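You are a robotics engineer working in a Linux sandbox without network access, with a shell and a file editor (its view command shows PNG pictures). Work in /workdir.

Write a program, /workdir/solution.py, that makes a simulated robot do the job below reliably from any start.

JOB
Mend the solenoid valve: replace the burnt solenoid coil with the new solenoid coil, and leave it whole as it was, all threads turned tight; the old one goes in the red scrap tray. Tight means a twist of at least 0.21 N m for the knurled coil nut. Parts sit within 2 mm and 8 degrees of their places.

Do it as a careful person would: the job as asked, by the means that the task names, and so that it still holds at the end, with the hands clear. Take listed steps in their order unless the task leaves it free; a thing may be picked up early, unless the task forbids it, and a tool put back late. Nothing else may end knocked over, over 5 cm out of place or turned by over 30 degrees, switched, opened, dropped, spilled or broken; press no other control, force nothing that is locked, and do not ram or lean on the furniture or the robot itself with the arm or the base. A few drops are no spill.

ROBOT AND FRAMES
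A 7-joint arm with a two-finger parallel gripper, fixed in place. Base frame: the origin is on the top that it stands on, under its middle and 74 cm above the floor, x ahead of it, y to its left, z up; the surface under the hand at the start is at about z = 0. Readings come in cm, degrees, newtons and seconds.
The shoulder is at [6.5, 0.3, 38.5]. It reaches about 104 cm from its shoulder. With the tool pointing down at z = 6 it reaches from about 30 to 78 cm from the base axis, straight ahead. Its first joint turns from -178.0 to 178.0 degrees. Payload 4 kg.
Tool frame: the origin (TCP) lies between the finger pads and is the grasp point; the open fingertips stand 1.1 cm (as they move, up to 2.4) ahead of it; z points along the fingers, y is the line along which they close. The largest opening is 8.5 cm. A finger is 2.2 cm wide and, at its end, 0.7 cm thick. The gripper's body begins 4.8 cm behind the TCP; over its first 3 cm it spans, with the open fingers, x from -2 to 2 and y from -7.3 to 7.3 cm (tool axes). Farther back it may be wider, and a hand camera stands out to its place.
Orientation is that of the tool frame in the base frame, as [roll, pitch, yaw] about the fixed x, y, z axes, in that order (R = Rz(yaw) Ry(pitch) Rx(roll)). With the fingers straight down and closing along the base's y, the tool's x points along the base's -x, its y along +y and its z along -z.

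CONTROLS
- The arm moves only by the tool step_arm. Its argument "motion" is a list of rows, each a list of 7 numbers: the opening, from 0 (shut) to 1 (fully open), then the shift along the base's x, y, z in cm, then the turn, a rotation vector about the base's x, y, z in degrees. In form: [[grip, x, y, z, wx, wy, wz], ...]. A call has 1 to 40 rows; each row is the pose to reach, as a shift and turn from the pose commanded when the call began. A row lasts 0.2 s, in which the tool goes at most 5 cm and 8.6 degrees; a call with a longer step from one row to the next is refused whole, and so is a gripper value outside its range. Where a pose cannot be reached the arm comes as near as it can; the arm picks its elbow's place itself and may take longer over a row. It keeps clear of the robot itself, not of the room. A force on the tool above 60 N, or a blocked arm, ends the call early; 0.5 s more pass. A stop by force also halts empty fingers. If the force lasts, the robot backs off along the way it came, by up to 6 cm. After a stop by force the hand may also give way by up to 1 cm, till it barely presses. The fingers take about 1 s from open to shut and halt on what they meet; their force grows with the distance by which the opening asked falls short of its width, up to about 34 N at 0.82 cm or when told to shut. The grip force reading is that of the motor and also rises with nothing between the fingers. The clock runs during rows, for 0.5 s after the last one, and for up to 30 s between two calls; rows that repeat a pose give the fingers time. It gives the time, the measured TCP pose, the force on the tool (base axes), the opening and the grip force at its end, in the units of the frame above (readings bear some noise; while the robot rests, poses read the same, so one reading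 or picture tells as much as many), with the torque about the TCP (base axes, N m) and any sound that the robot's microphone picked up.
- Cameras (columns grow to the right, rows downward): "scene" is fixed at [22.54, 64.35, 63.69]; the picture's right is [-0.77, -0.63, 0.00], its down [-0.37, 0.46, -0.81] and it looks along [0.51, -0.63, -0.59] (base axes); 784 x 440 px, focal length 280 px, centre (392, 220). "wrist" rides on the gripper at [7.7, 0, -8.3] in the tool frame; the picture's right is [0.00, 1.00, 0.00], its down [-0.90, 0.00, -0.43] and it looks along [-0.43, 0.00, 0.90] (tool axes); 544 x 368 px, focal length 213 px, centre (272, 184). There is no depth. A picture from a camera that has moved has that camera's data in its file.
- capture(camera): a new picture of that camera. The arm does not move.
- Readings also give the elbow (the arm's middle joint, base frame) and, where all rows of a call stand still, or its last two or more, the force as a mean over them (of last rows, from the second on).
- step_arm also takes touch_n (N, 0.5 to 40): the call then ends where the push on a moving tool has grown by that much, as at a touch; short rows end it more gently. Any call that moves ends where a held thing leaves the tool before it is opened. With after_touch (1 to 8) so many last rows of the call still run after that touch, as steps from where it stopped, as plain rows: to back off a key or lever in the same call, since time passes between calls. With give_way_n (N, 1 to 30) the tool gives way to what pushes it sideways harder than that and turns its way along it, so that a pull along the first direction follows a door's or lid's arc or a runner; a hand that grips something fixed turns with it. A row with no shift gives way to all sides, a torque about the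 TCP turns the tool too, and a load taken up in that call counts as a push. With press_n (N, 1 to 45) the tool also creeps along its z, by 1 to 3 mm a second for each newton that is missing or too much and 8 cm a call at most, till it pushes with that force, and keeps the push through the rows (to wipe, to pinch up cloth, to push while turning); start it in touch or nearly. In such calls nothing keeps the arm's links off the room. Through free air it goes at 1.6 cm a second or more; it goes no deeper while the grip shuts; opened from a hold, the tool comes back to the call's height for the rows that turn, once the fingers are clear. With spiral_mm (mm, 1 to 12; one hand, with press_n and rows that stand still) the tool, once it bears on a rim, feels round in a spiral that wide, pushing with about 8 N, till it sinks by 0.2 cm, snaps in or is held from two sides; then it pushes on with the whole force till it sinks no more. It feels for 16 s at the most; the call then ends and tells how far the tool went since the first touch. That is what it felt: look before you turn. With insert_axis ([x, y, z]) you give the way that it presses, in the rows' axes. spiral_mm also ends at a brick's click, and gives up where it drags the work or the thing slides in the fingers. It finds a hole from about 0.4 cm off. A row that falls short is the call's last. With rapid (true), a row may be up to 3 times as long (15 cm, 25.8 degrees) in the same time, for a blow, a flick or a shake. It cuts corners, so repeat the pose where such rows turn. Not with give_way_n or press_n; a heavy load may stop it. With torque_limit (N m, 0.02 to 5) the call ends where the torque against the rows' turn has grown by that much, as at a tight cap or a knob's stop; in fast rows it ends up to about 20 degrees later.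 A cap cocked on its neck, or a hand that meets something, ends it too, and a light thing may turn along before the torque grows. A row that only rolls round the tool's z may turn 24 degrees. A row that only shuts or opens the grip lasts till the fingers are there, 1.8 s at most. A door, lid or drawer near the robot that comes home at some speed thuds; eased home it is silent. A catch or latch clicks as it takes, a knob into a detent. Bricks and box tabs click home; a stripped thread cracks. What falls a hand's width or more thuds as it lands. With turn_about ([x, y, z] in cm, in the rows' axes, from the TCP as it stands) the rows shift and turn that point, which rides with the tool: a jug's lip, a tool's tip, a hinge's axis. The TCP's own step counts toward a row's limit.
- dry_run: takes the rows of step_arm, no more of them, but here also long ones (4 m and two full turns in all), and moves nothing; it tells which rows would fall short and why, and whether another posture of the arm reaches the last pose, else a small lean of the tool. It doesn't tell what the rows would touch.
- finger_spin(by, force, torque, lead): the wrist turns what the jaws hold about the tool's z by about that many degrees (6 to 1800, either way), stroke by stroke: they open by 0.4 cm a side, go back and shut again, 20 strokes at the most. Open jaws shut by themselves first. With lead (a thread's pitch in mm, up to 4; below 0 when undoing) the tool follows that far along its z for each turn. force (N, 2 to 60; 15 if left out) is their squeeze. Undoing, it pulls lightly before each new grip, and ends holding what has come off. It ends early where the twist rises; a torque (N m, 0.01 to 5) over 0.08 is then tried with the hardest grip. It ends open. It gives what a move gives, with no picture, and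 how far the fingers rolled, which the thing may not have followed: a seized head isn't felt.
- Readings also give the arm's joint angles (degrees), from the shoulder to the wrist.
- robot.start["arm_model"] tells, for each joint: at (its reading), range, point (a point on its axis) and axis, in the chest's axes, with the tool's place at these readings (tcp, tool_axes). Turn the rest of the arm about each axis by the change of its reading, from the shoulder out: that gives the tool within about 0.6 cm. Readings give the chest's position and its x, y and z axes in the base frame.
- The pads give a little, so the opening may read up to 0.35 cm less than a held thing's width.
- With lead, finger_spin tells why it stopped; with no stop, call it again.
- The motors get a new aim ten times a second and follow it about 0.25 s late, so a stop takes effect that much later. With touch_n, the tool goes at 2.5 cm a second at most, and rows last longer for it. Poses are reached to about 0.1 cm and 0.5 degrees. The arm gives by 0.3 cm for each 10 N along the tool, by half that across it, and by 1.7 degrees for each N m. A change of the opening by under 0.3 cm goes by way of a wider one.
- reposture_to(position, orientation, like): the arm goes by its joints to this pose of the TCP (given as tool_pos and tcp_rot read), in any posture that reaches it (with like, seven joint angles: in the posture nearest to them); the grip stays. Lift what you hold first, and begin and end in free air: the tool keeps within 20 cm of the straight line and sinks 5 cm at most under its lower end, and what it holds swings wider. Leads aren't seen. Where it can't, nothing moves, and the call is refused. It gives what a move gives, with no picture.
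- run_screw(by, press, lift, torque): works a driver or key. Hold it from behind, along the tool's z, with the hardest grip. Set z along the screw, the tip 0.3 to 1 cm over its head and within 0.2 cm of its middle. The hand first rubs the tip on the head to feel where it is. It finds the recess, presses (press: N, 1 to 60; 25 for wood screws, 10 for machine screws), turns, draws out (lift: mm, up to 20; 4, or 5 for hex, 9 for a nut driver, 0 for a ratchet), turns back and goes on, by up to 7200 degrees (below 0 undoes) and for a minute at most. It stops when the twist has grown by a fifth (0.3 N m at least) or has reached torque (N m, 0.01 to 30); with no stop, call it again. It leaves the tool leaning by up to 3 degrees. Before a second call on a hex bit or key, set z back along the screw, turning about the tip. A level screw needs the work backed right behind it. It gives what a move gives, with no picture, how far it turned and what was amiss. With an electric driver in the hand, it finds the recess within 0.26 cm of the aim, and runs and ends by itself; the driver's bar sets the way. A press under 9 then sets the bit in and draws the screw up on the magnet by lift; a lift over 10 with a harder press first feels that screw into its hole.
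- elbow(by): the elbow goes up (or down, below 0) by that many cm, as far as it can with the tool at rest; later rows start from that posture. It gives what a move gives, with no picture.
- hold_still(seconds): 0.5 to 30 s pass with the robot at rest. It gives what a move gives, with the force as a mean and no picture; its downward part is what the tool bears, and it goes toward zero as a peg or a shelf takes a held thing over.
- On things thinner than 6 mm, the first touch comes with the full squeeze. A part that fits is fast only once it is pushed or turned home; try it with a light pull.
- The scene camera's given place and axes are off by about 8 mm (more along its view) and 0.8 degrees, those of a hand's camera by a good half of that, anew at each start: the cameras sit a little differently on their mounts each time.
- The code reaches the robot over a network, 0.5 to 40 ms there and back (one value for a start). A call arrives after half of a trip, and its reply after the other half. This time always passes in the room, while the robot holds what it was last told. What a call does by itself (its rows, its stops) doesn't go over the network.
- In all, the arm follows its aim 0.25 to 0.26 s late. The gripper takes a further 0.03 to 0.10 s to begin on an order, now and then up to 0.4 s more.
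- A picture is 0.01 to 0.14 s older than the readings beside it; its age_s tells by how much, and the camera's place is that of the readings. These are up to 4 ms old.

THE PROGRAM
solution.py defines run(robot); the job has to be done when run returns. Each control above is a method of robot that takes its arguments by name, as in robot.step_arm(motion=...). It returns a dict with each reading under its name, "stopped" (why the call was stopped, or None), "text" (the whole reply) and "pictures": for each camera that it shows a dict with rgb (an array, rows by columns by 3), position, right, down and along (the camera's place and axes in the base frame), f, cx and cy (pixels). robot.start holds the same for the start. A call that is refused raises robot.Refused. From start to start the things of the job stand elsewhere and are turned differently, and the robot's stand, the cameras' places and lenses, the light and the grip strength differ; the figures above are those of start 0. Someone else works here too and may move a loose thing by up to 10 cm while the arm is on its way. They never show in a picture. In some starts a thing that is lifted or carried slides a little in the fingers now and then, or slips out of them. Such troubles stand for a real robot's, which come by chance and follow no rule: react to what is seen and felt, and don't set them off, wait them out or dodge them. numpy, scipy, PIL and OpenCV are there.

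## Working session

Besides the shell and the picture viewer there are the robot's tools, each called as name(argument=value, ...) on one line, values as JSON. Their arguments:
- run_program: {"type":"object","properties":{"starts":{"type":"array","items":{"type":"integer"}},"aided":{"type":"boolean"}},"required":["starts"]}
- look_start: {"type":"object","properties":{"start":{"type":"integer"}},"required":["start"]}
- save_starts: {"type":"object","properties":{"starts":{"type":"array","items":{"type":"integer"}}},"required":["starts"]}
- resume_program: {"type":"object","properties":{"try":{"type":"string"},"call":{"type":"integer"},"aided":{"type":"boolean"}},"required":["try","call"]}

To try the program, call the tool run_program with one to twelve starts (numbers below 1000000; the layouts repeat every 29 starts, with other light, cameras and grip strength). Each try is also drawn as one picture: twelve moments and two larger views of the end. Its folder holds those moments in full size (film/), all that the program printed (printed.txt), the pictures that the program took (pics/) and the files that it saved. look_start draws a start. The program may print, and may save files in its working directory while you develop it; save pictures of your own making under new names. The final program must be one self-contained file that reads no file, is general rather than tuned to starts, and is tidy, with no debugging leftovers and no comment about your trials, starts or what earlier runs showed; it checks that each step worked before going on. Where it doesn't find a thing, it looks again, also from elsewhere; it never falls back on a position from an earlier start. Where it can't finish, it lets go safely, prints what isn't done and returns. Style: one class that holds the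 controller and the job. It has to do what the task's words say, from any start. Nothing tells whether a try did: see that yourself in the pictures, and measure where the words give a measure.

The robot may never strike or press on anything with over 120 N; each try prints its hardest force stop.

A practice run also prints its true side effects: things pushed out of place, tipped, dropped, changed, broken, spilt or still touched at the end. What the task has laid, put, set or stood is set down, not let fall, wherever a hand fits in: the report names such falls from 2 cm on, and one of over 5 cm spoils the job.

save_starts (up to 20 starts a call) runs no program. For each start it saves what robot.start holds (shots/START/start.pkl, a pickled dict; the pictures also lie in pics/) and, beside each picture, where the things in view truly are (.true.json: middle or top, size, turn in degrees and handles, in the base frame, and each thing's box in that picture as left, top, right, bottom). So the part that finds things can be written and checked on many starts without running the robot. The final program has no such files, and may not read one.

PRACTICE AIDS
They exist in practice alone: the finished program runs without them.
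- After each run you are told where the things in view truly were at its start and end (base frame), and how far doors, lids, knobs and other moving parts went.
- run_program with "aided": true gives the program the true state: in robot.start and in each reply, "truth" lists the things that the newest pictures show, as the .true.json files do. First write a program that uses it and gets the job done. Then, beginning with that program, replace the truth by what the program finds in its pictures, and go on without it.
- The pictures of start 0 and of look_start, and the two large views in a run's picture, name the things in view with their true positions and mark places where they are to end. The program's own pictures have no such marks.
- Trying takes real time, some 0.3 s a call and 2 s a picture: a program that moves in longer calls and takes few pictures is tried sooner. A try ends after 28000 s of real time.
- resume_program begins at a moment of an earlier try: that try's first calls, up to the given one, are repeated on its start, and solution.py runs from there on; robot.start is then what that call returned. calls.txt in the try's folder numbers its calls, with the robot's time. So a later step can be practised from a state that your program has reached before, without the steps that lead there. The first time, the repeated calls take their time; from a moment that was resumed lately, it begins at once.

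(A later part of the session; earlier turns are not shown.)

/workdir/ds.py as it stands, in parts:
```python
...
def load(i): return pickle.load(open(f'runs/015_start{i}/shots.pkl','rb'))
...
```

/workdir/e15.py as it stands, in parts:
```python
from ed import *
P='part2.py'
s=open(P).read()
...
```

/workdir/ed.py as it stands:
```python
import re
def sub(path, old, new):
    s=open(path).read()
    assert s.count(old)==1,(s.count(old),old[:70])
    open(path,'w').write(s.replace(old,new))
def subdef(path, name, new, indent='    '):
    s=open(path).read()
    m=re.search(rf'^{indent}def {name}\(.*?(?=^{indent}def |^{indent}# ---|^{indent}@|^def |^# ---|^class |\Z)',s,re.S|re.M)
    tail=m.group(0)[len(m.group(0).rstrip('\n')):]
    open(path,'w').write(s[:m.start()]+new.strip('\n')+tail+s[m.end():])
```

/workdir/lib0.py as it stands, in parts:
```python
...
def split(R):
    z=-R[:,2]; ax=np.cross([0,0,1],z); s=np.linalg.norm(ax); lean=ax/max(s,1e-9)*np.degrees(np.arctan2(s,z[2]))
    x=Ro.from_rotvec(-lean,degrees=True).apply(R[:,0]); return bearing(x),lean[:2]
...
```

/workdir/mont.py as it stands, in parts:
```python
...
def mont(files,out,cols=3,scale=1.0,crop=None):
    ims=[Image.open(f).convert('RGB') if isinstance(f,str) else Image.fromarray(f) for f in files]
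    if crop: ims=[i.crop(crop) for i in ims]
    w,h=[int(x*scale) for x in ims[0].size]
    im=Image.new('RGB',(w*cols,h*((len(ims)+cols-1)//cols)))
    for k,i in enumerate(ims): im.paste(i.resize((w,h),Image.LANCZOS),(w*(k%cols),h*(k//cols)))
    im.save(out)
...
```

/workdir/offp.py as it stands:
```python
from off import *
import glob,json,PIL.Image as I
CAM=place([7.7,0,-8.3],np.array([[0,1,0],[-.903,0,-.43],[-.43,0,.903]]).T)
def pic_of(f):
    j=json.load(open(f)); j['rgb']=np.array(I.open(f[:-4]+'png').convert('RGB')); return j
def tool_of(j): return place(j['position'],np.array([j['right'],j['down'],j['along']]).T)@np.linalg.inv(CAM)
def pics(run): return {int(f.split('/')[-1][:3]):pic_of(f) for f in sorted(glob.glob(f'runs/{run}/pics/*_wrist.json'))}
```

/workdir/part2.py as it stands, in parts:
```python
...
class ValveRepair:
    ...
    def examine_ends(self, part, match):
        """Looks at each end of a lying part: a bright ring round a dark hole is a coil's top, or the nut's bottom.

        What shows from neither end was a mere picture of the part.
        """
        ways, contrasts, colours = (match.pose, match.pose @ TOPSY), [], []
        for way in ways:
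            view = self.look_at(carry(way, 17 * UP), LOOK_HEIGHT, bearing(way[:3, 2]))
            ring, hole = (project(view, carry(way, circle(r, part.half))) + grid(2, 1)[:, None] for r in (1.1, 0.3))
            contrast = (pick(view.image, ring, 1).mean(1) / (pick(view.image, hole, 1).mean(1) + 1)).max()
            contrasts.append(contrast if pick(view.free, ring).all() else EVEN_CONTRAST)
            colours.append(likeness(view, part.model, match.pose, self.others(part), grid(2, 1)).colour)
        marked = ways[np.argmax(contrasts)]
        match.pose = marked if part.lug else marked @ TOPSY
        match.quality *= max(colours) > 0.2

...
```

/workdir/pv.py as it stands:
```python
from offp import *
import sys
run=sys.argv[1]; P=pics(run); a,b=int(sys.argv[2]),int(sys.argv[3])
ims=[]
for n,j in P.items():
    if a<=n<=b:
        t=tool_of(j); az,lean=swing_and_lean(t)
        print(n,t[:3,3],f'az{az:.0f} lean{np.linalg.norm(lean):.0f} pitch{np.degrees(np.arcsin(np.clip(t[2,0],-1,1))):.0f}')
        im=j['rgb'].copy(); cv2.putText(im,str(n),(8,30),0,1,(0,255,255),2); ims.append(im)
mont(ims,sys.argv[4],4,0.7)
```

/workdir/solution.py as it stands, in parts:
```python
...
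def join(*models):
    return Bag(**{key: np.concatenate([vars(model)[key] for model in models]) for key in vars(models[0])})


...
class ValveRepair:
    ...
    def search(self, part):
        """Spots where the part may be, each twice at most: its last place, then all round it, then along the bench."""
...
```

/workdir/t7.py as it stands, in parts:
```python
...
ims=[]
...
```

run_program(starts=[177,196,197,198,199,200,201,202], aided=true)

```text
start 177: the program ran to its end; ended at 567 s after 296 calls; force stops 0; side effects: none; picture: runs/057_start177/film.png
truly, at the start (base frame, cm): solenoid coil middle [33.5, 37.8, 2.2], turned 99.0 degrees; coil spacer middle [19.0, 53.0, 10.3], turned 90.0 degrees; solenoid coil middle [19.5, 53.0, 12.8], turned 90.0 degrees; knurled coil nut middle [19.0, 53.0, 15.8], turned 90.0 degrees; burnt solenoid coil middle [19.5, 53.0, 7.7], turned 90.0 degrees; red scrap tray top [16.0, 80.0, 0.4], turned 90.0 degrees; leaflet middle [-1.9, 48.0, 13.3], turned 85.0 degrees
truly, at the end (base frame, cm): solenoid coil middle [33.5, 37.8, 2.2], turned 99.0 degrees; solenoid coil middle [19.5, 53.0, 12.8], turned 90.0 degrees; knurled coil nut middle [19.0, 53.0, 15.8], turned 90.0 degrees; burnt solenoid coil middle [19.5, 53.0, 7.7], turned 90.0 degrees; red scrap tray top [16.0, 80.0, 0.4], turned 90.0 degrees; leaflet middle [-55.1, 53.0, 13.3], turned -90.0 degrees; lid middle [-45.0, 5.0, 15.3], turned -85.0 degrees; penetrating oil can middle [-45.0, 5.0, 8.1], turned -85.0 degrees
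nut q0.57/c0.92@[17.09 56.94  5.17]y0t0; nut q0.60/c0.97@[17.1  56.94  5.17]y0t0; nut q0.66/c0.99@[17.11 56.92  5.17]y0t0; upper q0.73/c0.24@[ 5.29 55.22  3.01]y146t90
real 576 troubles []

start 196: the program ran to its end; ended at 309 s after 164 calls; force stops 0; side effects: none; picture: runs/057_start196/film.png
truly, at the start (base frame, cm): solenoid coil middle [47.8, 21.9, 2.2], turned -32.0 degrees; coil spacer middle [34.0, 48.0, 10.3], turned 90.0 degrees; solenoid coil middle [34.5, 48.0, 12.8], turned 90.0 degrees; knurled coil nut middle [34.0, 48.0, 15.8], turned 90.0 degrees; burnt solenoid coil middle [34.5, 48.0, 7.7], turned 90.0 degrees
truly, at the end (base frame, cm): solenoid coil middle [47.8, 21.9, 2.2], turned -32.0 degrees; coil spacer middle [34.0, 48.0, 10.3], turned 90.0 degrees; solenoid coil middle [34.5, 48.0, 12.8], turned 90.0 degrees; knurled coil nut middle [34.0, 48.0, 15.8], turned 90.0 degrees; burnt solenoid coil middle [34.5, 48.0, 7.7], turned 90.0 degrees; leaflet middle [-40.1, 48.0, 13.3], turned -90.0 degrees; leaflet middle [0.9, 46.5, 13.3], turned 99.0 degrees
nut q0.56/c0.75@[-10.28  64.7    0.85]y0t0
real 337 troubles []

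start 197: the program ran to its end; ended at 331 s after 180 calls; force stops 0; side effects: none; picture: runs/057_start197/film.png
truly, at the start (base frame, cm): solenoid coil middle [43.1, 48.0, 2.2], turned 171.0 degrees; coil spacer middle [29.0, 53.0, 10.3], turned 90.0 degrees; solenoid coil middle [29.5, 53.0, 12.8], turned 90.0 degrees; knurled coil nut middle [29.0, 53.0, 15.8], turned 90.0 degrees; burnt solenoid coil middle [29.5, 53.0, 7.7], turned 90.0 degrees
truly, at the end (base frame, cm): solenoid coil middle [43.1, 48.0, 2.2], turned 171.0 degrees; solenoid coil middle [29.5, 53.0, 12.8], turned 90.0 degrees; knurled coil nut middle [29.0, 53.0, 15.8], turned 90.0 degrees; burnt solenoid coil middle [29.5, 53.0, 7.7], turned 90.0 degrees; leaflet middle [-45.1, 53.0, 13.3], turned -90.0 degrees; leaflet middle [3.3, 46.8, 13.3], turned 97.0 degrees
nut q0.55/c0.93@[26.99 56.48  5.17]y0t0
real 369 troubles []

start 198: the program ran to its end; ended at 246 s after 134 calls; force stops 0; side effects: none; picture: runs/057_start198/film.png
truly, at the start (base frame, cm): solenoid coil middle [51.1, -28.1, 2.2], turned 128.0 degrees; solenoid coil middle [53.0, -19.5, 12.8], turned 0.0 degrees; knurled coil nut middle [53.0, -19.0, 15.8], turned 0.0 degrees; burnt solenoid coil middle [53.0, -19.5, 7.7], turned 0.0 degrees; red scrap tray top [80.0, -16.0, 0.4], turned 0.0 degrees
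truly, at the end (base frame, cm): solenoid coil middle [51.1, -28.1, 2.2], turned 128.0 degrees; coil spacer middle [53.0, -19.0, 10.3], turned 0.0 degrees; solenoid coil middle [53.0, -19.5, 12.8], turned 0.0 degrees; knurled coil nut middle [53.0, -19.0, 15.8], turned 0.0 degrees; burnt solenoid coil middle [53.0, -19.5, 7.7], turned 0.0 degrees; red scrap tray top [80.0, -16.0, 0.4], turned 0.0 degrees; leaflet middle [53.0, 55.1, 13.3], turned 180.0 degrees; leaflet middle [45.5, 14.2, 13.3], turned 17.0 degrees; lid middle [5.0, 45.0, 15.3], turned -175.0 degrees; penetrating oil can middle [5.0, 45.0, 8.1], turned -175.0 degrees

real 260 troubles []

start 199: the program ran to its end; ended at 570 s after 284 calls; force stops 0; side effects: none; picture: runs/057_start199/film.png
truly, at the start (base frame, cm): solenoid coil middle [39.5, 29.5, 2.2], turned -79.0 degrees; coil spacer middle [34.0, 48.0, 10.3], turned 90.0 degrees; solenoid coil middle [34.5, 48.0, 12.8], turned 90.0 degrees; knurled coil nut middle [34.0, 48.0, 15.8], turned 90.0 degrees; burnt solenoid coil middle [34.5, 48.0, 7.7], turned 90.0 degrees; red scrap tray top [31.0, 75.0, 0.4], turned 90.0 degrees; leaflet middle [9.2, 58.6, 13.3], turned 78.0 degrees
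truly, at the end (base frame, cm): solenoid coil middle [39.5, 29.5, 2.2], turned -79.0 degrees; solenoid coil middle [34.5, 48.0, 12.8], turned 90.0 degrees; knurled coil nut middle [34.0, 48.0, 15.8], turned 90.0 degrees; red scrap tray top [31.0, 75.0, 0.4], turned 90.0 degrees; leaflet middle [-40.1, 48.0, 13.3], turned -90.0 degrees

real 552 troubles []

start 200: the program ran to its end; ended at 279 s after 151 calls; force stops 0; side effects: none; picture: runs/057_start200/film.png
truly, at the start (base frame, cm): solenoid coil middle [58.9, -11.1, 2.2], turned -89.0 degrees; coil spacer middle [53.0, 1.0, 10.3], turned 0.0 degrees; solenoid coil middle [53.0, 0.5, 12.8], turned 0.0 degrees; knurled coil nut middle [53.0, 1.0, 15.8], turned 0.0 degrees; burnt solenoid coil middle [53.0, 0.5, 7.7], turned 0.0 degrees; red scrap tray top [80.0, 4.0, 0.4], turned 0.0 degrees
truly, at the end (base frame, cm): solenoid coil middle [58.9, -11.1, 2.2], turned -89.0 degrees; solenoid coil middle [53.0, 0.5, 12.8], turned 0.0 degrees; knurled coil nut middle [53.0, 1.0, 15.8], turned 0.0 degrees; burnt solenoid coil middle [53.0, 0.5, 7.7], turned 0.0 degrees; red scrap tray top [80.0, 4.0, 0.4], turned 0.0 degrees; lid middle [5.0, 65.0, 15.3], turned -175.0 degrees; penetrating oil can middle [5.0, 65.0, 8.1], turned -175.0 degrees; leaflet middle [40.2, 21.9, 13.3], turned 9.0 degrees

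real 284 troubles []

start 201: the program ran to its end; ended at 324 s after 170 calls; force stops 0; side effects: none; picture: runs/057_start201/film.png
truly, at the start (base frame, cm): solenoid coil middle [65.6, 35.2, 2.2], turned -36.0 degrees; coil spacer middle [55.2, 18.4, 10.3], turned -135.0 degrees; solenoid coil middle [54.8, 18.7, 12.8], turned -135.0 degrees; knurled coil nut middle [55.2, 18.4, 15.8], turned -135.0 degrees; burnt solenoid coil middle [54.8, 18.7, 7.7], turned -135.0 degrees; red scrap tray top [38.2, -2.8, 0.4], turned -135.0 degrees; torch middle [50.9, -45.3, 2.2], turned -110.0 degrees; scrap tray middle [38.2, -2.8, 1.5], turned -135.0 degrees
truly, at the end (base frame, cm): solenoid coil middle [65.6, 35.2, 2.2], turned -36.0 degrees; coil spacer middle [55.2, 18.4, 10.3], turned -135.0 degrees; solenoid coil middle [54.8, 18.7, 12.8], turned -135.0 degrees; knurled coil nut middle [55.2, 18.4, 15.8], turned -135.0 degrees; burnt solenoid coil middle [54.8, 18.7, 7.7], turned -135.0 degrees; red scrap tray top [38.2, -2.8, 0.4], turned -135.0 degrees

real 345 troubles []

start 202: the program ran to its end; ended at 226 s after 113 calls; force stops 0; side effects: none; picture: runs/057_start202/film.png
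truly, at the start (base frame, cm): solenoid coil middle [56.9, 19.3, 2.2], turned 5.0 degrees; coil spacer middle [43.8, 24.1, 10.3], turned 45.0 degrees; solenoid coil middle [44.2, 23.7, 12.8], turned 45.0 degrees; knurled coil nut middle [43.8, 24.1, 15.8], turned 45.0 degrees; burnt solenoid coil middle [44.2, 23.7, 7.7], turned 45.0 degrees; red scrap tray top [60.8, 45.3, 0.4], turned 45.0 degrees; leaflet middle [19.7, 41.9, 13.3], turned 39.0 degrees; scrap tray middle [60.8, 45.3, 1.5], turned 45.0 degrees
truly, at the end (base frame, cm): solenoid coil middle [56.9, 19.3, 2.2], turned 5.0 degrees; coil spacer middle [43.8, 24.1, 10.3], turned 45.0 degrees; solenoid coil middle [44.2, 23.7, 12.8], turned 45.0 degrees; knurled coil nut middle [43.8, 24.1, 15.8], turned 45.0 degrees; burnt solenoid coil middle [44.2, 23.7, 7.7], turned 45.0 degrees; red scrap tray top [60.8, 45.3, 0.4], turned 45.0 degrees; leaflet middle [-8.6, 76.5, 13.3], turned -135.0 degrees; leaflet middle [19.7, 41.9, 13.3], turned 39.0 degrees; lid middle [-35.4, 35.3, 15.3], turned -130.0 degrees

real 241 troubles []
```

```bash
cd /workdir; cp final_v8.py solution.py; cat > cl.py <<'E'
import re,glob,pickle,numpy as np
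NAMES={'coil nut':'knurled','sound coil':'solenoid coil','spacer':'coil spacer','burnt coil':'burnt','new coil':'solenoid coil'}
rows=[]
for f in sorted(glob.glob('runs/0[345]*/log.txt')):
    if f<'runs/036': continue
    L=open(f).read().split('\n'); S=None
    for i,l in enumerate(L):
        m=re.search(r'close_look\(([a-z ]+),.*-> q([\d.]+)/c([-\d.]+)@\[(.*?)\]y(-?\d+)t(\d+)',l)
        if not m or m[1] not in NAMES or float(m[2])<0.55: continue
        q,c,p=float(m[2]),float(m[3]),np.array(m[4].split(),float)
        if q>0.9 and c>0.7: continue
        n=next(int(k.split('#')[1]) for k in L[i+1:] if re.search(r' #\d+$',k))
        S=S or pickle.load(open(f.replace('log.txt','shots.pkl'),'rb'))
        T=[t for k in range(max(0,n-1),min(len(S),n+3)) for t in (S[k]['truth'] or []) if t['name'].startswith(NAMES[m[1]]) and 'centre' in t]
        d=min([np.linalg.norm(np.array(t['centre'])-p) for t in T],default=99)
        rows.append((m[1].split()[0] if m[1]!='coil nut' else 'nut',d<1.6,25<int(m[6])<155,q,c,p[2],f[5:8]+f[14:-8]))
for part in ('nut','spacer','sound','new','burnt'):
  for ly in (False,True):
    for real in (True,False):
        R=sorted([r for r in rows if r[:3]==(part,real,ly)],key=lambda r:r[3]+r[4]*.5,reverse=not real)
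        if R: print(part,'lying' if ly else 'upright','REAL' if real else 'false',len(R),' '.join(f'{r[3]:.2f}/{r[4]:.2f}z{r[5]:.0f}({r[6]})' for r in R[:9]))
E
python3 cl.py
```

```text
nut upright REAL 5 0.84/0.83z1(040107) 0.88/0.81z1(054173) 0.89/0.81z1(040110) 0.90/0.88z1(03789) 0.90/0.89z1(03785)
nut upright false 11 0.66/0.99z5(057177) 0.60/0.97z5(057177) 0.60/0.95z5(054177) 0.59/0.96z5(050165) 0.57/0.93z1(050169) 0.57/0.92z5(057177) 0.56/0.92z1(050171) 0.55/0.93z5(057197) 0.57/0.88z5(050165)
nut lying REAL 30 0.67/0.57z2(048136) 0.69/0.66z2(048136) 0.71/0.65z2(055190) 0.69/0.71z2(045129) 0.68/0.74z2(045129) 0.72/0.66z2(048136) 0.67/0.77z2(045127) 0.67/0.78z2(045129) 0.69/0.77z2(03897)
nut lying false 23 0.84/1.00z2(049156) 0.86/0.82z2(049166) 0.79/0.95z2(049151) 0.73/1.00z2(049171) 0.81/0.81z2(049169) 0.90/0.59z2(054177) 0.91/0.54z2(054177) 0.91/0.52z2(054177) 0.84/0.55z2(03674)
spacer upright REAL 1 0.80/0.90z0(041115)
spacer upright false 17 0.58/0.92z5(049145) 0.57/0.94z5(049159) 0.56/0.96z5(050153) 0.57/0.94z5(050153) 0.56/0.96z5(050156) 0.55/0.97z5(050169) 0.56/0.95z5(050171) 0.56/0.92z5(050165) 0.56/0.91z5(050153)
sound upright REAL 2 0.83/0.67z3(045126) 0.84/0.71z2(045126)
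sound lying REAL 9 0.82/0.67z2(054183) 0.81/0.75z2(054179) 0.84/0.74z2(054179) 0.83/0.83z2(054172) 0.85/0.81z2(054172) 0.89/0.76z2(054178) 0.89/0.80z2(054183) 0.87/0.87z2(054174) 0.87/0.88z2(054174)
sound lying false 11 0.75/0.98z2(050146) 0.63/1.00z2(050156) 0.71/0.29z3(050147) 0.73/0.24z3(057177) 0.58/0.46z2(050161) 0.68/0.23z2(050151) 0.66/0.23z2(050151) 0.55/0.39z3(057177) 0.59/0.21z3(050161)
new lying REAL 1 0.79/0.76z2(055189)
burnt upright REAL 177 0.69/0.14z3(054181) 0.63/0.27z3(041113) 0.63/0.29z3(041113) 0.71/0.18z3(054181) 0.66/0.30z3(041113) 0.73/0.25z3(054181) 0.73/0.26z3(054179) 0.73/0.28z3(03680) 0.74/0.26z3(03787)
burnt lying REAL 8 0.65/0.68z2(041117) 0.66/0.71z2(041117) 0.60/0.89z2(041117) 0.62/0.87z2(041117) 0.62/0.90z2(041119) 0.64/0.91z2(041119) 0.64/0.92z2(041119) 0.65/0.91z2(041119)
```

```bash
cd /workdir; python3 - <<'E'
from ed import *
sub('part2.py',"match.quality *= max(colours) > 0.2","match.quality *= match.colour > 0.45 and max(colours) > 0.2")
sub('part2.py',"What shows from neither end was a mere picture of the part.","What lacks the part's colours from above, or from both ends, was a mere picture of it.")
E
cat part1.py part2.py > solution.py; cp solution.py final_v9.py; awk 'length>120' solution.py; python3 -m pyflakes solution.py 2>&1 | head; python3 -c "import solution"; diff final_v8.py final_v9.py; md5sum solution.py
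```

```text
python3.13: No module named pyflakes
206c206
< def in_reach(tool):
---
> def in_reach(tool, longest=69):
210c210
<     if not 26 < stretch < 69:
---
>     if not 26 < stretch < longest:
427a428
> FULL_STRETCH = 71.8       # from the shoulder to the wrist, for what is out of easy reach
442a444,447
> def far_off(pose):
>     return apart(pose[:3, 3], SHOULDER) > 80
> 
> 
814c819
<             return (28 < apart(point) < 98 and apart(point, self.stem) < SEARCH_RANGE and (about > 0).mean() > 0.55
---
>             return (28 < apart(point) < 102 and apart(point, self.stem) < SEARCH_RANGE and (about > 0).mean() > 0.55
823,824c828,830
<         """The best match near this spot, seen from right above it."""
<         view, others = self.look_at(spot, LOOK_HEIGHT + 10 * (part is self.tray)), self.others(part)
---
>         """The best match near this spot, seen from right above it; a loaded hand stays low."""
>         view = self.look_at(spot, LOOK_HEIGHT - 5 if self.held else LOOK_HEIGHT + 10 * (part is self.tray))
>         others = self.others(part)
838c844
<             match.pose = self.right_way_round(part, match.pose)
---
>             self.examine_ends(part, match)
845,847c851,857
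<     def right_way_round(self, part, pose):
<         """Looks at each end of a lying part: a bright ring round a dark hole is a coil's top, or the nut's bottom."""
<         def contrast(way):
---
>     def examine_ends(self, part, match):
>         """Looks at each end of a lying part: a bright ring round a dark hole is a coil's top, or the nut's bottom.
> 
>         What lacks the part's colours from above, or from both ends, was a mere picture of it.
>         """
>         ways, contrasts, colours = (match.pose, match.pose @ TOPSY), [], []
>         for way in ways:
850,854c860,865
<             if not pick(view.free, ring).all():
<                 return EVEN_CONTRAST
<             return (pick(view.image, ring, 1).mean(1) / (pick(view.image, hole, 1).mean(1) + 1)).max()
<         marked = max(pose, pose @ TOPSY, key=contrast)
<         return marked if part.lug else marked @ TOPSY
---
>             contrast = (pick(view.image, ring, 1).mean(1) / (pick(view.image, hole, 1).mean(1) + 1)).max()
>             contrasts.append(contrast if pick(view.free, ring).all() else EVEN_CONTRAST)
>             colours.append(likeness(view, part.model, match.pose, self.others(part), grid(2, 1)).colour)
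>         marked = ways[np.argmax(contrasts)]
>         match.pose = marked if part.lug else marked @ TOPSY
>         match.quality *= match.colour > 0.45 and max(colours) > 0.2
939c950,956
<         """Ways to take a part off the bench, as (cost, tool pose); the cheap ones let a fallen part be stood up."""
---
>         """Ways to take a part off the bench, as (cost, tool pose); the cheap ones let a fallen part be stood up.
> 
>         One that is far off may also be taken round its middle, whichever way it lies.
>         """
>         for pitch in (45, 52, 60) if far_off(part.pose) else ():
>             pose = posed(part.pose[:3, 3], bearing(part.pose[:3, 3] - SHOULDER), pitch) @ place(-1.2 * UP)
>             yield 8 + pitch / 40, raised(pose, max(0, 0.1 - lowest_corner(pose, 2 * part.radius)))
965c982
<             if cost < least and in_reach(pose) and in_reach(raised(pose, 15)):
---
>             if cost < least and in_reach(pose, FULL_STRETCH) and in_reach(raised(pose, 15), FULL_STRETCH):
967a985
>                 cost += 20 * (not (in_reach(pose) and in_reach(raised(pose, 15))))
988c1006
<             self.opening = (2 * part.radius + 2.2) / 8.5
---
>             self.opening = (2 * part.radius + (4 if far_off(part.pose) and part.fell else 2.2)) / 8.5
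1064c1082
<         cells = cells[(apart(cells) > 45) & (apart(cells) < (62 if tipped else 68))]
---
>         cells = cells[(apart(cells) > 45) & (apart(cells) < (57 if tipped else 68))]
1076c1094
<         for _ in range(8):
---
>         for attempt in range(8):
1077a1096,1097
>             if attempt > 1:
>                 self.shunned.append(part.pose[:3, 3])
db9ef32984ef7b00242daf9e2bb12732  solution.py
```

run_program(starts=[1048,1049,1050,1051,1052,1053,1054,1055,1056,1057,1058,1059])

```text
start 1048: the program ran to its end; ended at 1059 s after 580 calls; force stops 0; side effects: none; picture: runs/058_start1048/film.png
truly, at the start (base frame, cm): solenoid coil middle [43.3, -1.5, 2.2], turned 29.0 degrees; coil spacer middle [52.3, -15.6, 10.3], turned -45.0 degrees; solenoid coil middle [52.0, -15.9, 12.8], turned -45.0 degrees; knurled coil nut middle [52.3, -15.6, 15.8], turned -45.0 degrees; burnt solenoid coil middle [52.0, -15.9, 7.7], turned -45.0 degrees; red scrap tray top [73.5, -32.5, 0.4], turned -45.0 degrees; leaflet middle [68.5, 4.3, 13.3], turned -52.0 degrees
truly, at the end (base frame, cm): solenoid coil middle [52.0, -15.9, 7.7], turned -44.0 degrees; coil spacer middle [52.3, -15.5, 10.3], turned -38.0 degrees; solenoid coil middle [52.0, -15.9, 12.9], turned -44.0 degrees; knurled coil nut middle [48.3, -20.9, 0.9], turned 173.0 degrees; burnt solenoid coil middle [73.7, -32.8, 2.6], turned 66.0 degrees; red scrap tray top [73.5, -32.5, 0.4], turned -45.0 degrees; leaflet middle [68.5, 4.3, 13.3], turned -52.0 degrees; scrap tray middle [73.5, -32.5, 1.5], turned -45.0 degrees
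Stopped: the hand met something on its way down. Not done: screw the nut tight; check the tray; check the valve.

start 1049: the program ran to its end; ended at 710 s after 363 calls; force stops 0; side effects: none; picture: runs/058_start1049/film.png
truly, at the start (base frame, cm): solenoid coil middle [55.3, 17.7, 2.2], turned 156.0 degrees; coil spacer middle [48.0, 26.0, 10.3], turned 0.0 degrees; solenoid coil middle [48.0, 25.5, 12.8], turned 0.0 degrees; knurled coil nut middle [48.0, 26.0, 15.8], turned 0.0 degrees; burnt solenoid coil middle [48.0, 25.5, 7.7], turned 0.0 degrees; red scrap tray top [75.0, 29.0, 0.4], turned 0.0 degrees
truly, at the end (base frame, cm): solenoid coil middle [48.0, 25.5, 7.7], turned 0.0 degrees; coil spacer middle [48.0, 25.9, 10.2], turned 14.0 degrees; solenoid coil middle [48.0, 25.5, 12.8], turned 0.0 degrees; knurled coil nut middle [48.0, 26.0, 15.8], turned 80.0 degrees; burnt solenoid coil middle [75.3, 28.9, 2.6], turned 111.0 degrees; red scrap tray top [75.0, 29.0, 0.4], turned 0.0 degrees; leaflet middle [51.8, 59.7, 13.3], turned -17.0 degrees; scrap tray middle [75.0, 29.0, 1.5], turned 0.0 degrees

start 1050: the program ran to its end; ended at 634 s after 311 calls; force stops 0; side effects: none; picture: runs/058_start1050/film.png
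truly, at the start (base frame, cm): solenoid coil middle [42.3, -2.6, 2.2], turned -14.0 degrees; coil spacer middle [52.3, -15.6, 10.3], turned -45.0 degrees; solenoid coil middle [52.0, -15.9, 12.8], turned -45.0 degrees; knurled coil nut middle [52.3, -15.6, 15.8], turned -45.0 degrees; burnt solenoid coil middle [52.0, -15.9, 7.7], turned -45.0 degrees; red scrap tray top [73.5, -32.5, 0.4], turned -45.0 degrees; leaflet middle [62.0, 4.9, 13.3], turned -56.0 degrees
truly, at the end (base frame, cm): solenoid coil middle [52.0, -15.9, 7.7], turned -45.0 degrees; coil spacer middle [52.3, -15.5, 10.2], turned -45.0 degrees; solenoid coil middle [52.0, -15.9, 12.8], turned -45.0 degrees; knurled coil nut middle [52.3, -15.6, 15.8], turned 34.0 degrees; burnt solenoid coil middle [73.7, -32.6, 2.6], turned 66.0 degrees; red scrap tray top [73.5, -32.5, 0.4], turned -45.0 degrees; leaflet middle [62.0, 4.9, 13.3], turned -56.0 degrees; scrap tray middle [73.5, -32.5, 1.5], turned -45.0 degrees

start 1051: the program ran to its end; ended at 625 s after 315 calls; force stops 0; side effects: none; picture: runs/058_start1051/film.png
truly, at the start (base frame, cm): solenoid coil middle [37.9, 30.0, 2.2], turned 99.0 degrees; coil spacer middle [34.0, 48.0, 10.3], turned 90.0 degrees; solenoid coil middle [34.5, 48.0, 12.8], turned 90.0 degrees; knurled coil nut middle [34.0, 48.0, 15.8], turned 90.0 degrees; burnt solenoid coil middle [34.5, 48.0, 7.7], turned 90.0 degrees; red scrap tray top [31.0, 75.0, 0.4], turned 90.0 degrees; leaflet middle [12.7, 49.0, 13.3], turned 93.0 degrees
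truly, at the end (base frame, cm): solenoid coil middle [34.5, 48.0, 7.7], turned 90.0 degrees; solenoid coil middle [34.4, 48.0, 12.8], turned 90.0 degrees; knurled coil nut middle [34.0, 48.0, 15.8], turned 174.0 degrees; burnt solenoid coil middle [31.0, 74.6, 2.6], turned 158.0 degrees; red scrap tray top [31.0, 75.0, 0.4], turned 90.0 degrees; leaflet middle [12.7, 49.0, 13.3], turned 93.0 degrees; scrap tray middle [31.0, 75.0, 1.5], turned 90.0 degrees

start 1052: the program ran to its end; ended at 625 s after 317 calls; force stops 0; side effects: none; picture: runs/058_start1052/film.png
truly, at the start (base frame, cm): solenoid coil middle [27.8, 41.9, 2.2], turned 100.0 degrees; coil spacer middle [19.0, 53.0, 10.3], turned 90.0 degrees; solenoid coil middle [19.5, 53.0, 12.8], turned 90.0 degrees; knurled coil nut middle [19.0, 53.0, 15.8], turned 90.0 degrees; burnt solenoid coil middle [19.5, 53.0, 7.7], turned 90.0 degrees; red scrap tray top [16.0, 80.0, 0.4], turned 90.0 degrees; leaflet middle [-15.7, 45.5, 13.3], turned 79.0 degrees
truly, at the end (base frame, cm): solenoid coil middle [19.4, 53.0, 7.7], turned 89.0 degrees; solenoid coil middle [19.5, 53.0, 12.8], turned 90.0 degrees; knurled coil nut middle [19.0, 53.0, 15.8], turned 3.0 degrees; burnt solenoid coil middle [15.9, 79.8, 2.6], turned 170.0 degrees; red scrap tray top [16.0, 80.0, 0.4], turned 90.0 degrees; scrap tray middle [16.0, 80.0, 1.5], turned 90.0 degrees; leaflet middle [-15.7, 45.5, 13.3], turned 79.0 degrees

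start 1053: the program ran to its end; ended at 676 s after 343 calls; force stops 0; side effects: none; picture: runs/058_start1053/film.png
truly, at the start (base frame, cm): solenoid coil middle [16.9, 70.4, 2.2], turned 99.0 degrees; coil spacer middle [26.0, 52.0, 10.3], turned -90.0 degrees; solenoid coil middle [25.5, 52.0, 12.8], turned -90.0 degrees; knurled coil nut middle [26.0, 52.0, 15.8], turned -90.0 degrees; burnt solenoid coil middle [25.5, 52.0, 7.7], turned -90.0 degrees; red scrap tray top [29.0, 25.0, 0.4], turned -90.0 degrees
truly, at the end (base frame, cm): solenoid coil middle [25.5, 52.0, 7.7], turned -87.0 degrees; coil spacer middle [26.0, 52.0, 10.2], turned -90.0 degrees; solenoid coil middle [25.5, 52.0, 12.8], turned -89.0 degrees; knurled coil nut middle [26.0, 52.0, 15.8], turned -4.0 degrees; burnt solenoid coil middle [29.3, 25.3, 2.6], turned 131.0 degrees; red scrap tray top [29.0, 25.0, 0.4], turned -90.0 degrees; leaflet middle [56.3, 61.5, 13.3], turned -85.0 degrees; scrap tray middle [29.0, 25.0, 1.5], turned -90.0 degrees

start 1054: the program ran to its end; ended at 615 s after 312 calls; force stops 0; side effects: none; picture: runs/058_start1054/film.png
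truly, at the start (base frame, cm): solenoid coil middle [61.3, 37.5, 2.2], turned -143.0 degrees; coil spacer middle [55.2, 18.4, 10.3], turned -135.0 degrees; solenoid coil middle [54.8, 18.7, 12.8], turned -135.0 degrees; knurled coil nut middle [55.2, 18.4, 15.8], turned -135.0 degrees; burnt solenoid coil middle [54.8, 18.7, 7.7], turned -135.0 degrees; red scrap tray top [38.2, -2.8, 0.4], turned -135.0 degrees
truly, at the end (base frame, cm): solenoid coil middle [54.8, 18.7, 7.7], turned -135.0 degrees; coil spacer middle [55.1, 18.4, 10.2], turned -135.0 degrees; solenoid coil middle [54.8, 18.7, 12.8], turned -135.0 degrees; knurled coil nut middle [55.2, 18.4, 15.8], turned -50.0 degrees; burnt solenoid coil middle [38.8, -2.9, 2.6], turned 86.0 degrees; red scrap tray top [38.2, -2.8, 0.4], turned -135.0 degrees; leaflet middle [84.9, 6.3, 13.3], turned -139.0 degrees; scrap tray middle [38.2, -2.8, 1.5], turned -135.0 degrees

start 1055: the program ran to its end; ended at 655 s after 348 calls; force stops 0; side effects: none; picture: runs/058_start1055/film.png
truly, at the start (base frame, cm): solenoid coil middle [44.4, 23.7, 2.2], turned 145.0 degrees; coil spacer middle [36.8, 31.1, 10.3], turned 45.0 degrees; solenoid coil middle [37.1, 30.8, 12.8], turned 45.0 degrees; knurled coil nut middle [36.8, 31.1, 15.8], turned 45.0 degrees; burnt solenoid coil middle [37.1, 30.8, 7.7], turned 45.0 degrees; red scrap tray top [53.7, 52.3, 0.4], turned 45.0 degrees
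truly, at the end (base frame, cm): solenoid coil middle [37.1, 30.8, 7.7], turned 45.0 degrees; coil spacer middle [36.8, 31.1, 10.2], turned 41.0 degrees; solenoid coil middle [37.1, 30.8, 12.8], turned 45.0 degrees; knurled coil nut middle [36.8, 31.1, 15.8], turned 131.0 degrees; burnt solenoid coil middle [54.0, 52.5, 2.6], turned 135.0 degrees; red scrap tray top [53.7, 52.3, 0.4], turned 45.0 degrees; scrap tray middle [53.7, 52.3, 1.5], turned 45.0 degrees; leaflet middle [10.4, 54.0, 13.3], turned 47.0 degrees

start 1056: the program ran to its end; ended at 754 s after 407 calls; force stops 0; side effects: none; picture: runs/058_start1056/film.png
truly, at the start (base frame, cm): solenoid coil middle [42.3, 30.5, 2.2], turned -25.0 degrees; coil spacer middle [34.0, 38.0, 10.3], turned 90.0 degrees; solenoid coil middle [34.5, 38.0, 12.8], turned 90.0 degrees; knurled coil nut middle [34.0, 38.0, 15.8], turned 90.0 degrees; burnt solenoid coil middle [34.5, 38.0, 7.7], turned 90.0 degrees; red scrap tray top [31.0, 65.0, 0.4], turned 90.0 degrees; leaflet middle [4.8, 44.3, 13.3], turned 100.0 degrees
truly, at the end (base frame, cm): solenoid coil middle [34.5, 38.0, 7.7], turned 90.0 degrees; solenoid coil middle [34.4, 38.0, 12.8], turned 90.0 degrees; knurled coil nut middle [34.0, 38.0, 15.8], turned 180.0 degrees; burnt solenoid coil middle [31.2, 65.2, 2.6], turned 155.0 degrees; red scrap tray top [31.0, 65.0, 0.4], turned 90.0 degrees; leaflet middle [4.8, 44.3, 13.3], turned 100.0 degrees; scrap tray middle [31.0, 65.0, 1.5], turned 90.0 degrees

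start 1057: the program ran to its end; ended at 634 s after 319 calls; force stops 0; side effects: none; picture: runs/058_start1057/film.png
truly, at the start (base frame, cm): solenoid coil middle [28.6, 41.2, 2.2], turned 108.0 degrees; coil spacer middle [29.0, 53.0, 10.3], turned 90.0 degrees; solenoid coil middle [29.5, 53.0, 12.8], turned 90.0 degrees; knurled coil nut middle [29.0, 53.0, 15.8], turned 90.0 degrees; burnt solenoid coil middle [29.5, 53.0, 7.7], turned 90.0 degrees; red scrap tray top [26.0, 80.0, 0.4], turned 90.0 degrees; leaflet middle [2.9, 48.7, 13.3], turned 78.0 degrees
truly, at the end (base frame, cm): solenoid coil middle [29.4, 53.0, 7.7], turned 90.0 degrees; coil spacer middle [29.0, 53.0, 10.2], turned 89.0 degrees; solenoid coil middle [29.5, 53.0, 12.8], turned 90.0 degrees; knurled coil nut middle [29.0, 53.0, 15.8], turned 170.0 degrees; burnt solenoid coil middle [25.9, 79.6, 2.6], turned 162.0 degrees; red scrap tray top [26.0, 80.0, 0.4], turned 90.0 degrees; leaflet middle [2.9, 48.7, 13.3], turned 78.0 degrees; scrap tray middle [26.0, 80.0, 1.5], turned 90.0 degrees

start 1058: the program ran to its end; ended at 622 s after 315 calls; force stops 0; side effects: none; picture: runs/058_start1058/film.png
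truly, at the start (base frame, cm): solenoid coil middle [34.7, 40.4, 2.2], turned -69.0 degrees; solenoid coil middle [19.5, 53.0, 12.8], turned 90.0 degrees; knurled coil nut middle [19.0, 53.0, 15.8], turned 90.0 degrees; burnt solenoid coil middle [19.5, 53.0, 7.7], turned 90.0 degrees; red scrap tray top [16.0, 80.0, 0.4], turned 90.0 degrees
truly, at the end (base frame, cm): solenoid coil middle [19.5, 53.0, 7.7], turned 91.0 degrees; solenoid coil middle [19.5, 53.0, 12.8], turned 91.0 degrees; knurled coil nut middle [19.0, 53.0, 15.8], turned 177.0 degrees; burnt solenoid coil middle [16.0, 80.0, 2.6], turned 169.0 degrees; red scrap tray top [16.0, 80.0, 0.4], turned 90.0 degrees; leaflet middle [-8.7, 45.7, 13.3], turned 84.0 degrees; scrap tray middle [16.0, 80.0, 1.5], turned 90.0 degrees

start 1059: the program ran to its end; ended at 620 s after 310 calls; force stops 0; side effects: none; picture: runs/058_start1059/film.png
truly, at the start (base frame, cm): solenoid coil middle [36.8, 34.9, 2.2], turned 21.0 degrees; coil spacer middle [29.0, 53.0, 10.3], turned 90.0 degrees; solenoid coil middle [29.5, 53.0, 12.8], turned 90.0 degrees; knurled coil nut middle [29.0, 53.0, 15.8], turned 90.0 degrees; burnt solenoid coil middle [29.5, 53.0, 7.7], turned 90.0 degrees; red scrap tray top [26.0, 80.0, 0.4], turned 90.0 degrees; leaflet middle [3.6, 52.1, 13.3], turned 103.0 degrees
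truly, at the end (base frame, cm): solenoid coil middle [29.5, 53.0, 7.7], turned 89.0 degrees; solenoid coil middle [29.5, 53.0, 12.8], turned 90.0 degrees; knurled coil nut middle [29.0, 53.0, 15.8], turned 172.0 degrees; burnt solenoid coil middle [25.9, 79.8, 2.6], turned 161.0 degrees; red scrap tray top [26.0, 80.0, 0.4], turned 90.0 degrees; leaflet middle [3.6, 52.1, 13.3], turned 103.0 degrees; scrap tray middle [26.0, 80.0, 1.5], turned 90.0 degrees
```

```bash
cd /workdir; md5sum solution.py; for s in $(seq 1048 1059); do echo -n "$s:$(grep -c hold_still runs/058_start$s/calls.txt) "; done; echo; grep -n hold_still runs/058_start1048/calls.txt; python3 pv.py 058_start1048 300 800 pv1.png
```

```text
db9ef32984ef7b00242daf9e2bb12732  solution.py
1048:2 1049:2 1050:0 1051:0 1052:0 1053:1 1054:0 1055:1 1056:0 1057:0 1058:0 1059:0 
90:90 192.2 s hold_still
250:250 445.5 s hold_still
301 [ 56.35 -31.47   9.72] az-143 lean0 pitch-0
306 [ 56.17 -31.41   8.54] az-143 lean0 pitch-0
310 [ 52.3  -15.65  20.78] az-135 lean0 pitch-0
320 [ 52.31 -15.56  21.9 ] az-135 lean0 pitch-0
322 [ 44.78 -19.1   21.94] az-135 lean0 pitch-0
325 [ 40.44 -23.59   7.46] az-135 lean30 pitch-30
331 [ 40.31 -23.51   7.61] az-135 lean30 pitch-30
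339 [ 36.31 -23.03  21.89] az-32 lean0 pitch-0
343 [ 41.71 -27.     7.31] az-135 lean30 pitch-30
348 [ 41.76 -27.12   7.67] az-135 lean30 pitch-30
356 [ 36.34 -23.3   21.95] az-33 lean0 pitch0
360 [ 41.53 -27.21   7.4 ] az-135 lean30 pitch-30
365 [ 41.7  -27.07   7.58] az-135 lean30 pitch-30
372 [ 36.82 -34.22  21.88] az-43 lean0 pitch-0
377 [ 41.01 -39.16   7.44] az-105 lean30 pitch-30
382 [ 40.98 -38.92   7.65] az-105 lean30 pitch-30
391 [ 27.98 -28.03  21.91] az-45 lean0 pitch-0
395 [ 32.55 -33.14   7.44] az-75 lean30 pitch-30
402 [ 32.5  -33.03   7.47] az-75 lean30 pitch-30
412 [41.51  1.13 22.01] az1 lean0 pitch-0
415 [48.86  0.39  7.41] az-45 lean30 pitch-30
420 [48.71  0.62  7.68] az-45 lean30 pitch-30
430 [33.43 21.86 22.  ] az33 lean0 pitch-0
433 [38.86 25.22  7.34] az-75 lean30 pitch-30
438 [39.04 25.38  7.57] az-75 lean30 pitch-30
448 [33.98 33.08 21.77] az44 lean0 pitch-0
451 [38.89 37.2   7.33] az-60 lean30 pitch-30
456 [38.79 37.4   7.61] az-60 lean31 pitch-31
461 [26.24 37.11  9.17] az55 lean0 pitch0
468 [54.56 -5.43  8.73] az112 lean30 pitch-30
474 [42.95 -9.88  9.19] az121 lean15 pitch-15
485 [ 52.36 -15.39  21.84] az-135 lean0 pitch-0
488 [ 52.34 -15.74  23.45] az-90 lean0 pitch0
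491 [ 50.02 -14.47  21.92] az-90 lean0 pitch0
494 [ 47.65 -22.11   7.57] az-135 lean30 pitch-30
500 [ 47.95 -22.21   7.58] az-135 lean30 pitch-30
506 [ 41.1  -26.39   9.15] az-32 lean0 pitch-0
516 [ 52.46 -15.4   22.19] az-135 lean0 pitch0
519 [ 52.24 -15.72  23.23] az-90 lean0 pitch-0
522 [ 49.86 -14.5   21.74] az-90 lean0 pitch-0
525 [ 47.89 -21.39   7.34] az-135 lean30 pitch-30
531 [ 52.24 -15.54  22.03] az-135 lean0 pitch0
535 [ 52.3  -15.58  23.33] az-90 lean0 pitch-0
538 [ 48.27 -15.49  21.95] az-90 lean0 pitch0
541 [ 48.07 -21.02   7.07] az0 lean15 pitch15
547 [ 52.34 -15.72  21.8 ] az-135 lean0 pitch0
550 [ 52.27 -15.58  23.38] az-90 lean0 pitch-0
553 [ 47.91 -15.36  21.87] az-90 lean0 pitch0
556 [ 47.87 -21.32   7.55] az-135 lean30 pitch-30
562 [ 52.3  -15.71  21.83] az-135 lean0 pitch0
565 [ 52.23 -15.44  23.3 ] az-90 lean0 pitch-0
568 [ 48.34 -15.41  21.93] az-90 lean0 pitch-0
572 [ 47.91 -22.13   6.9 ] az75 lean60 pitch60
578 [ 52.47 -15.71  21.82] az-135 lean0 pitch-0
581 [ 52.3  -15.56  23.37] az-90 lean0 pitch-0
584 [ 48.17 -15.65  21.76] az-90 lean0 pitch0
587 [ 48.08 -21.36   7.36] az-90 lean30 pitch-30
593 [ 52.32 -15.66  21.83] az-135 lean0 pitch0
596 [ 52.26 -15.58  23.5 ] az-90 lean0 pitch-0
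599 [ 48.22 -15.54  21.78] az-90 lean0 pitch0
602 [ 47.95 -21.37   7.38] az75 lean30 pitch30
609 [ 52.22 -15.66  21.74] az-135 lean0 pitch-0
612 [ 52.27 -15.69  23.47] az-90 lean0 pitch-0
615 [ 48.23 -15.66  21.94] az-90 lean0 pitch-0
618 [ 47.62 -21.01   7.34] az0 lean15 pitch15
624 [ 52.18 -15.76  22.09] az-135 lean0 pitch0
627 [ 52.33 -15.62  23.34] az-90 lean0 pitch-0
630 [ 48.02 -15.56  21.84] az-90 lean0 pitch-0
```

View /workdir/runs/058_start1048/film.png

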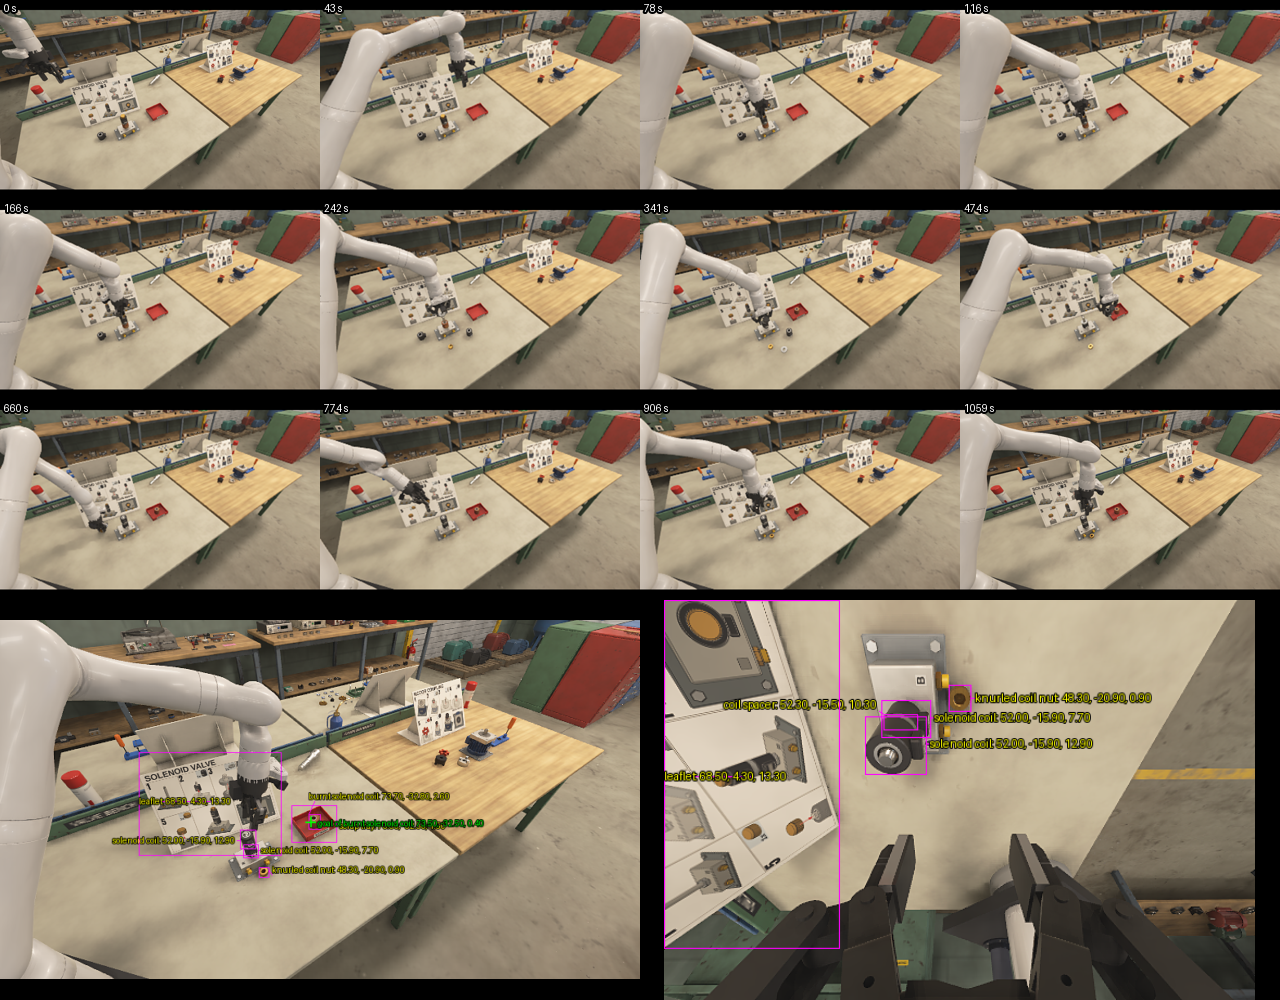

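```bash
cd /workdir; cat > pv2.py <<'E'
from offp import *
import sys
run=sys.argv[1]; P=pics(run); a,b=int(sys.argv[2]),int(sys.argv[3]); ims=[]
for n,j in P.items():
    if a<=n<=b:
        im=j['rgb'][20:280,130:414].copy(); cv2.putText(im,str(n),(8,30),0,1,(0,255,255),2); ims.append(im)
mont(ims,sys.argv[4],6,1.0)
E
python3 pv2.py 058_start1048 322 525 pv1.png
```

```text
(no output)
```

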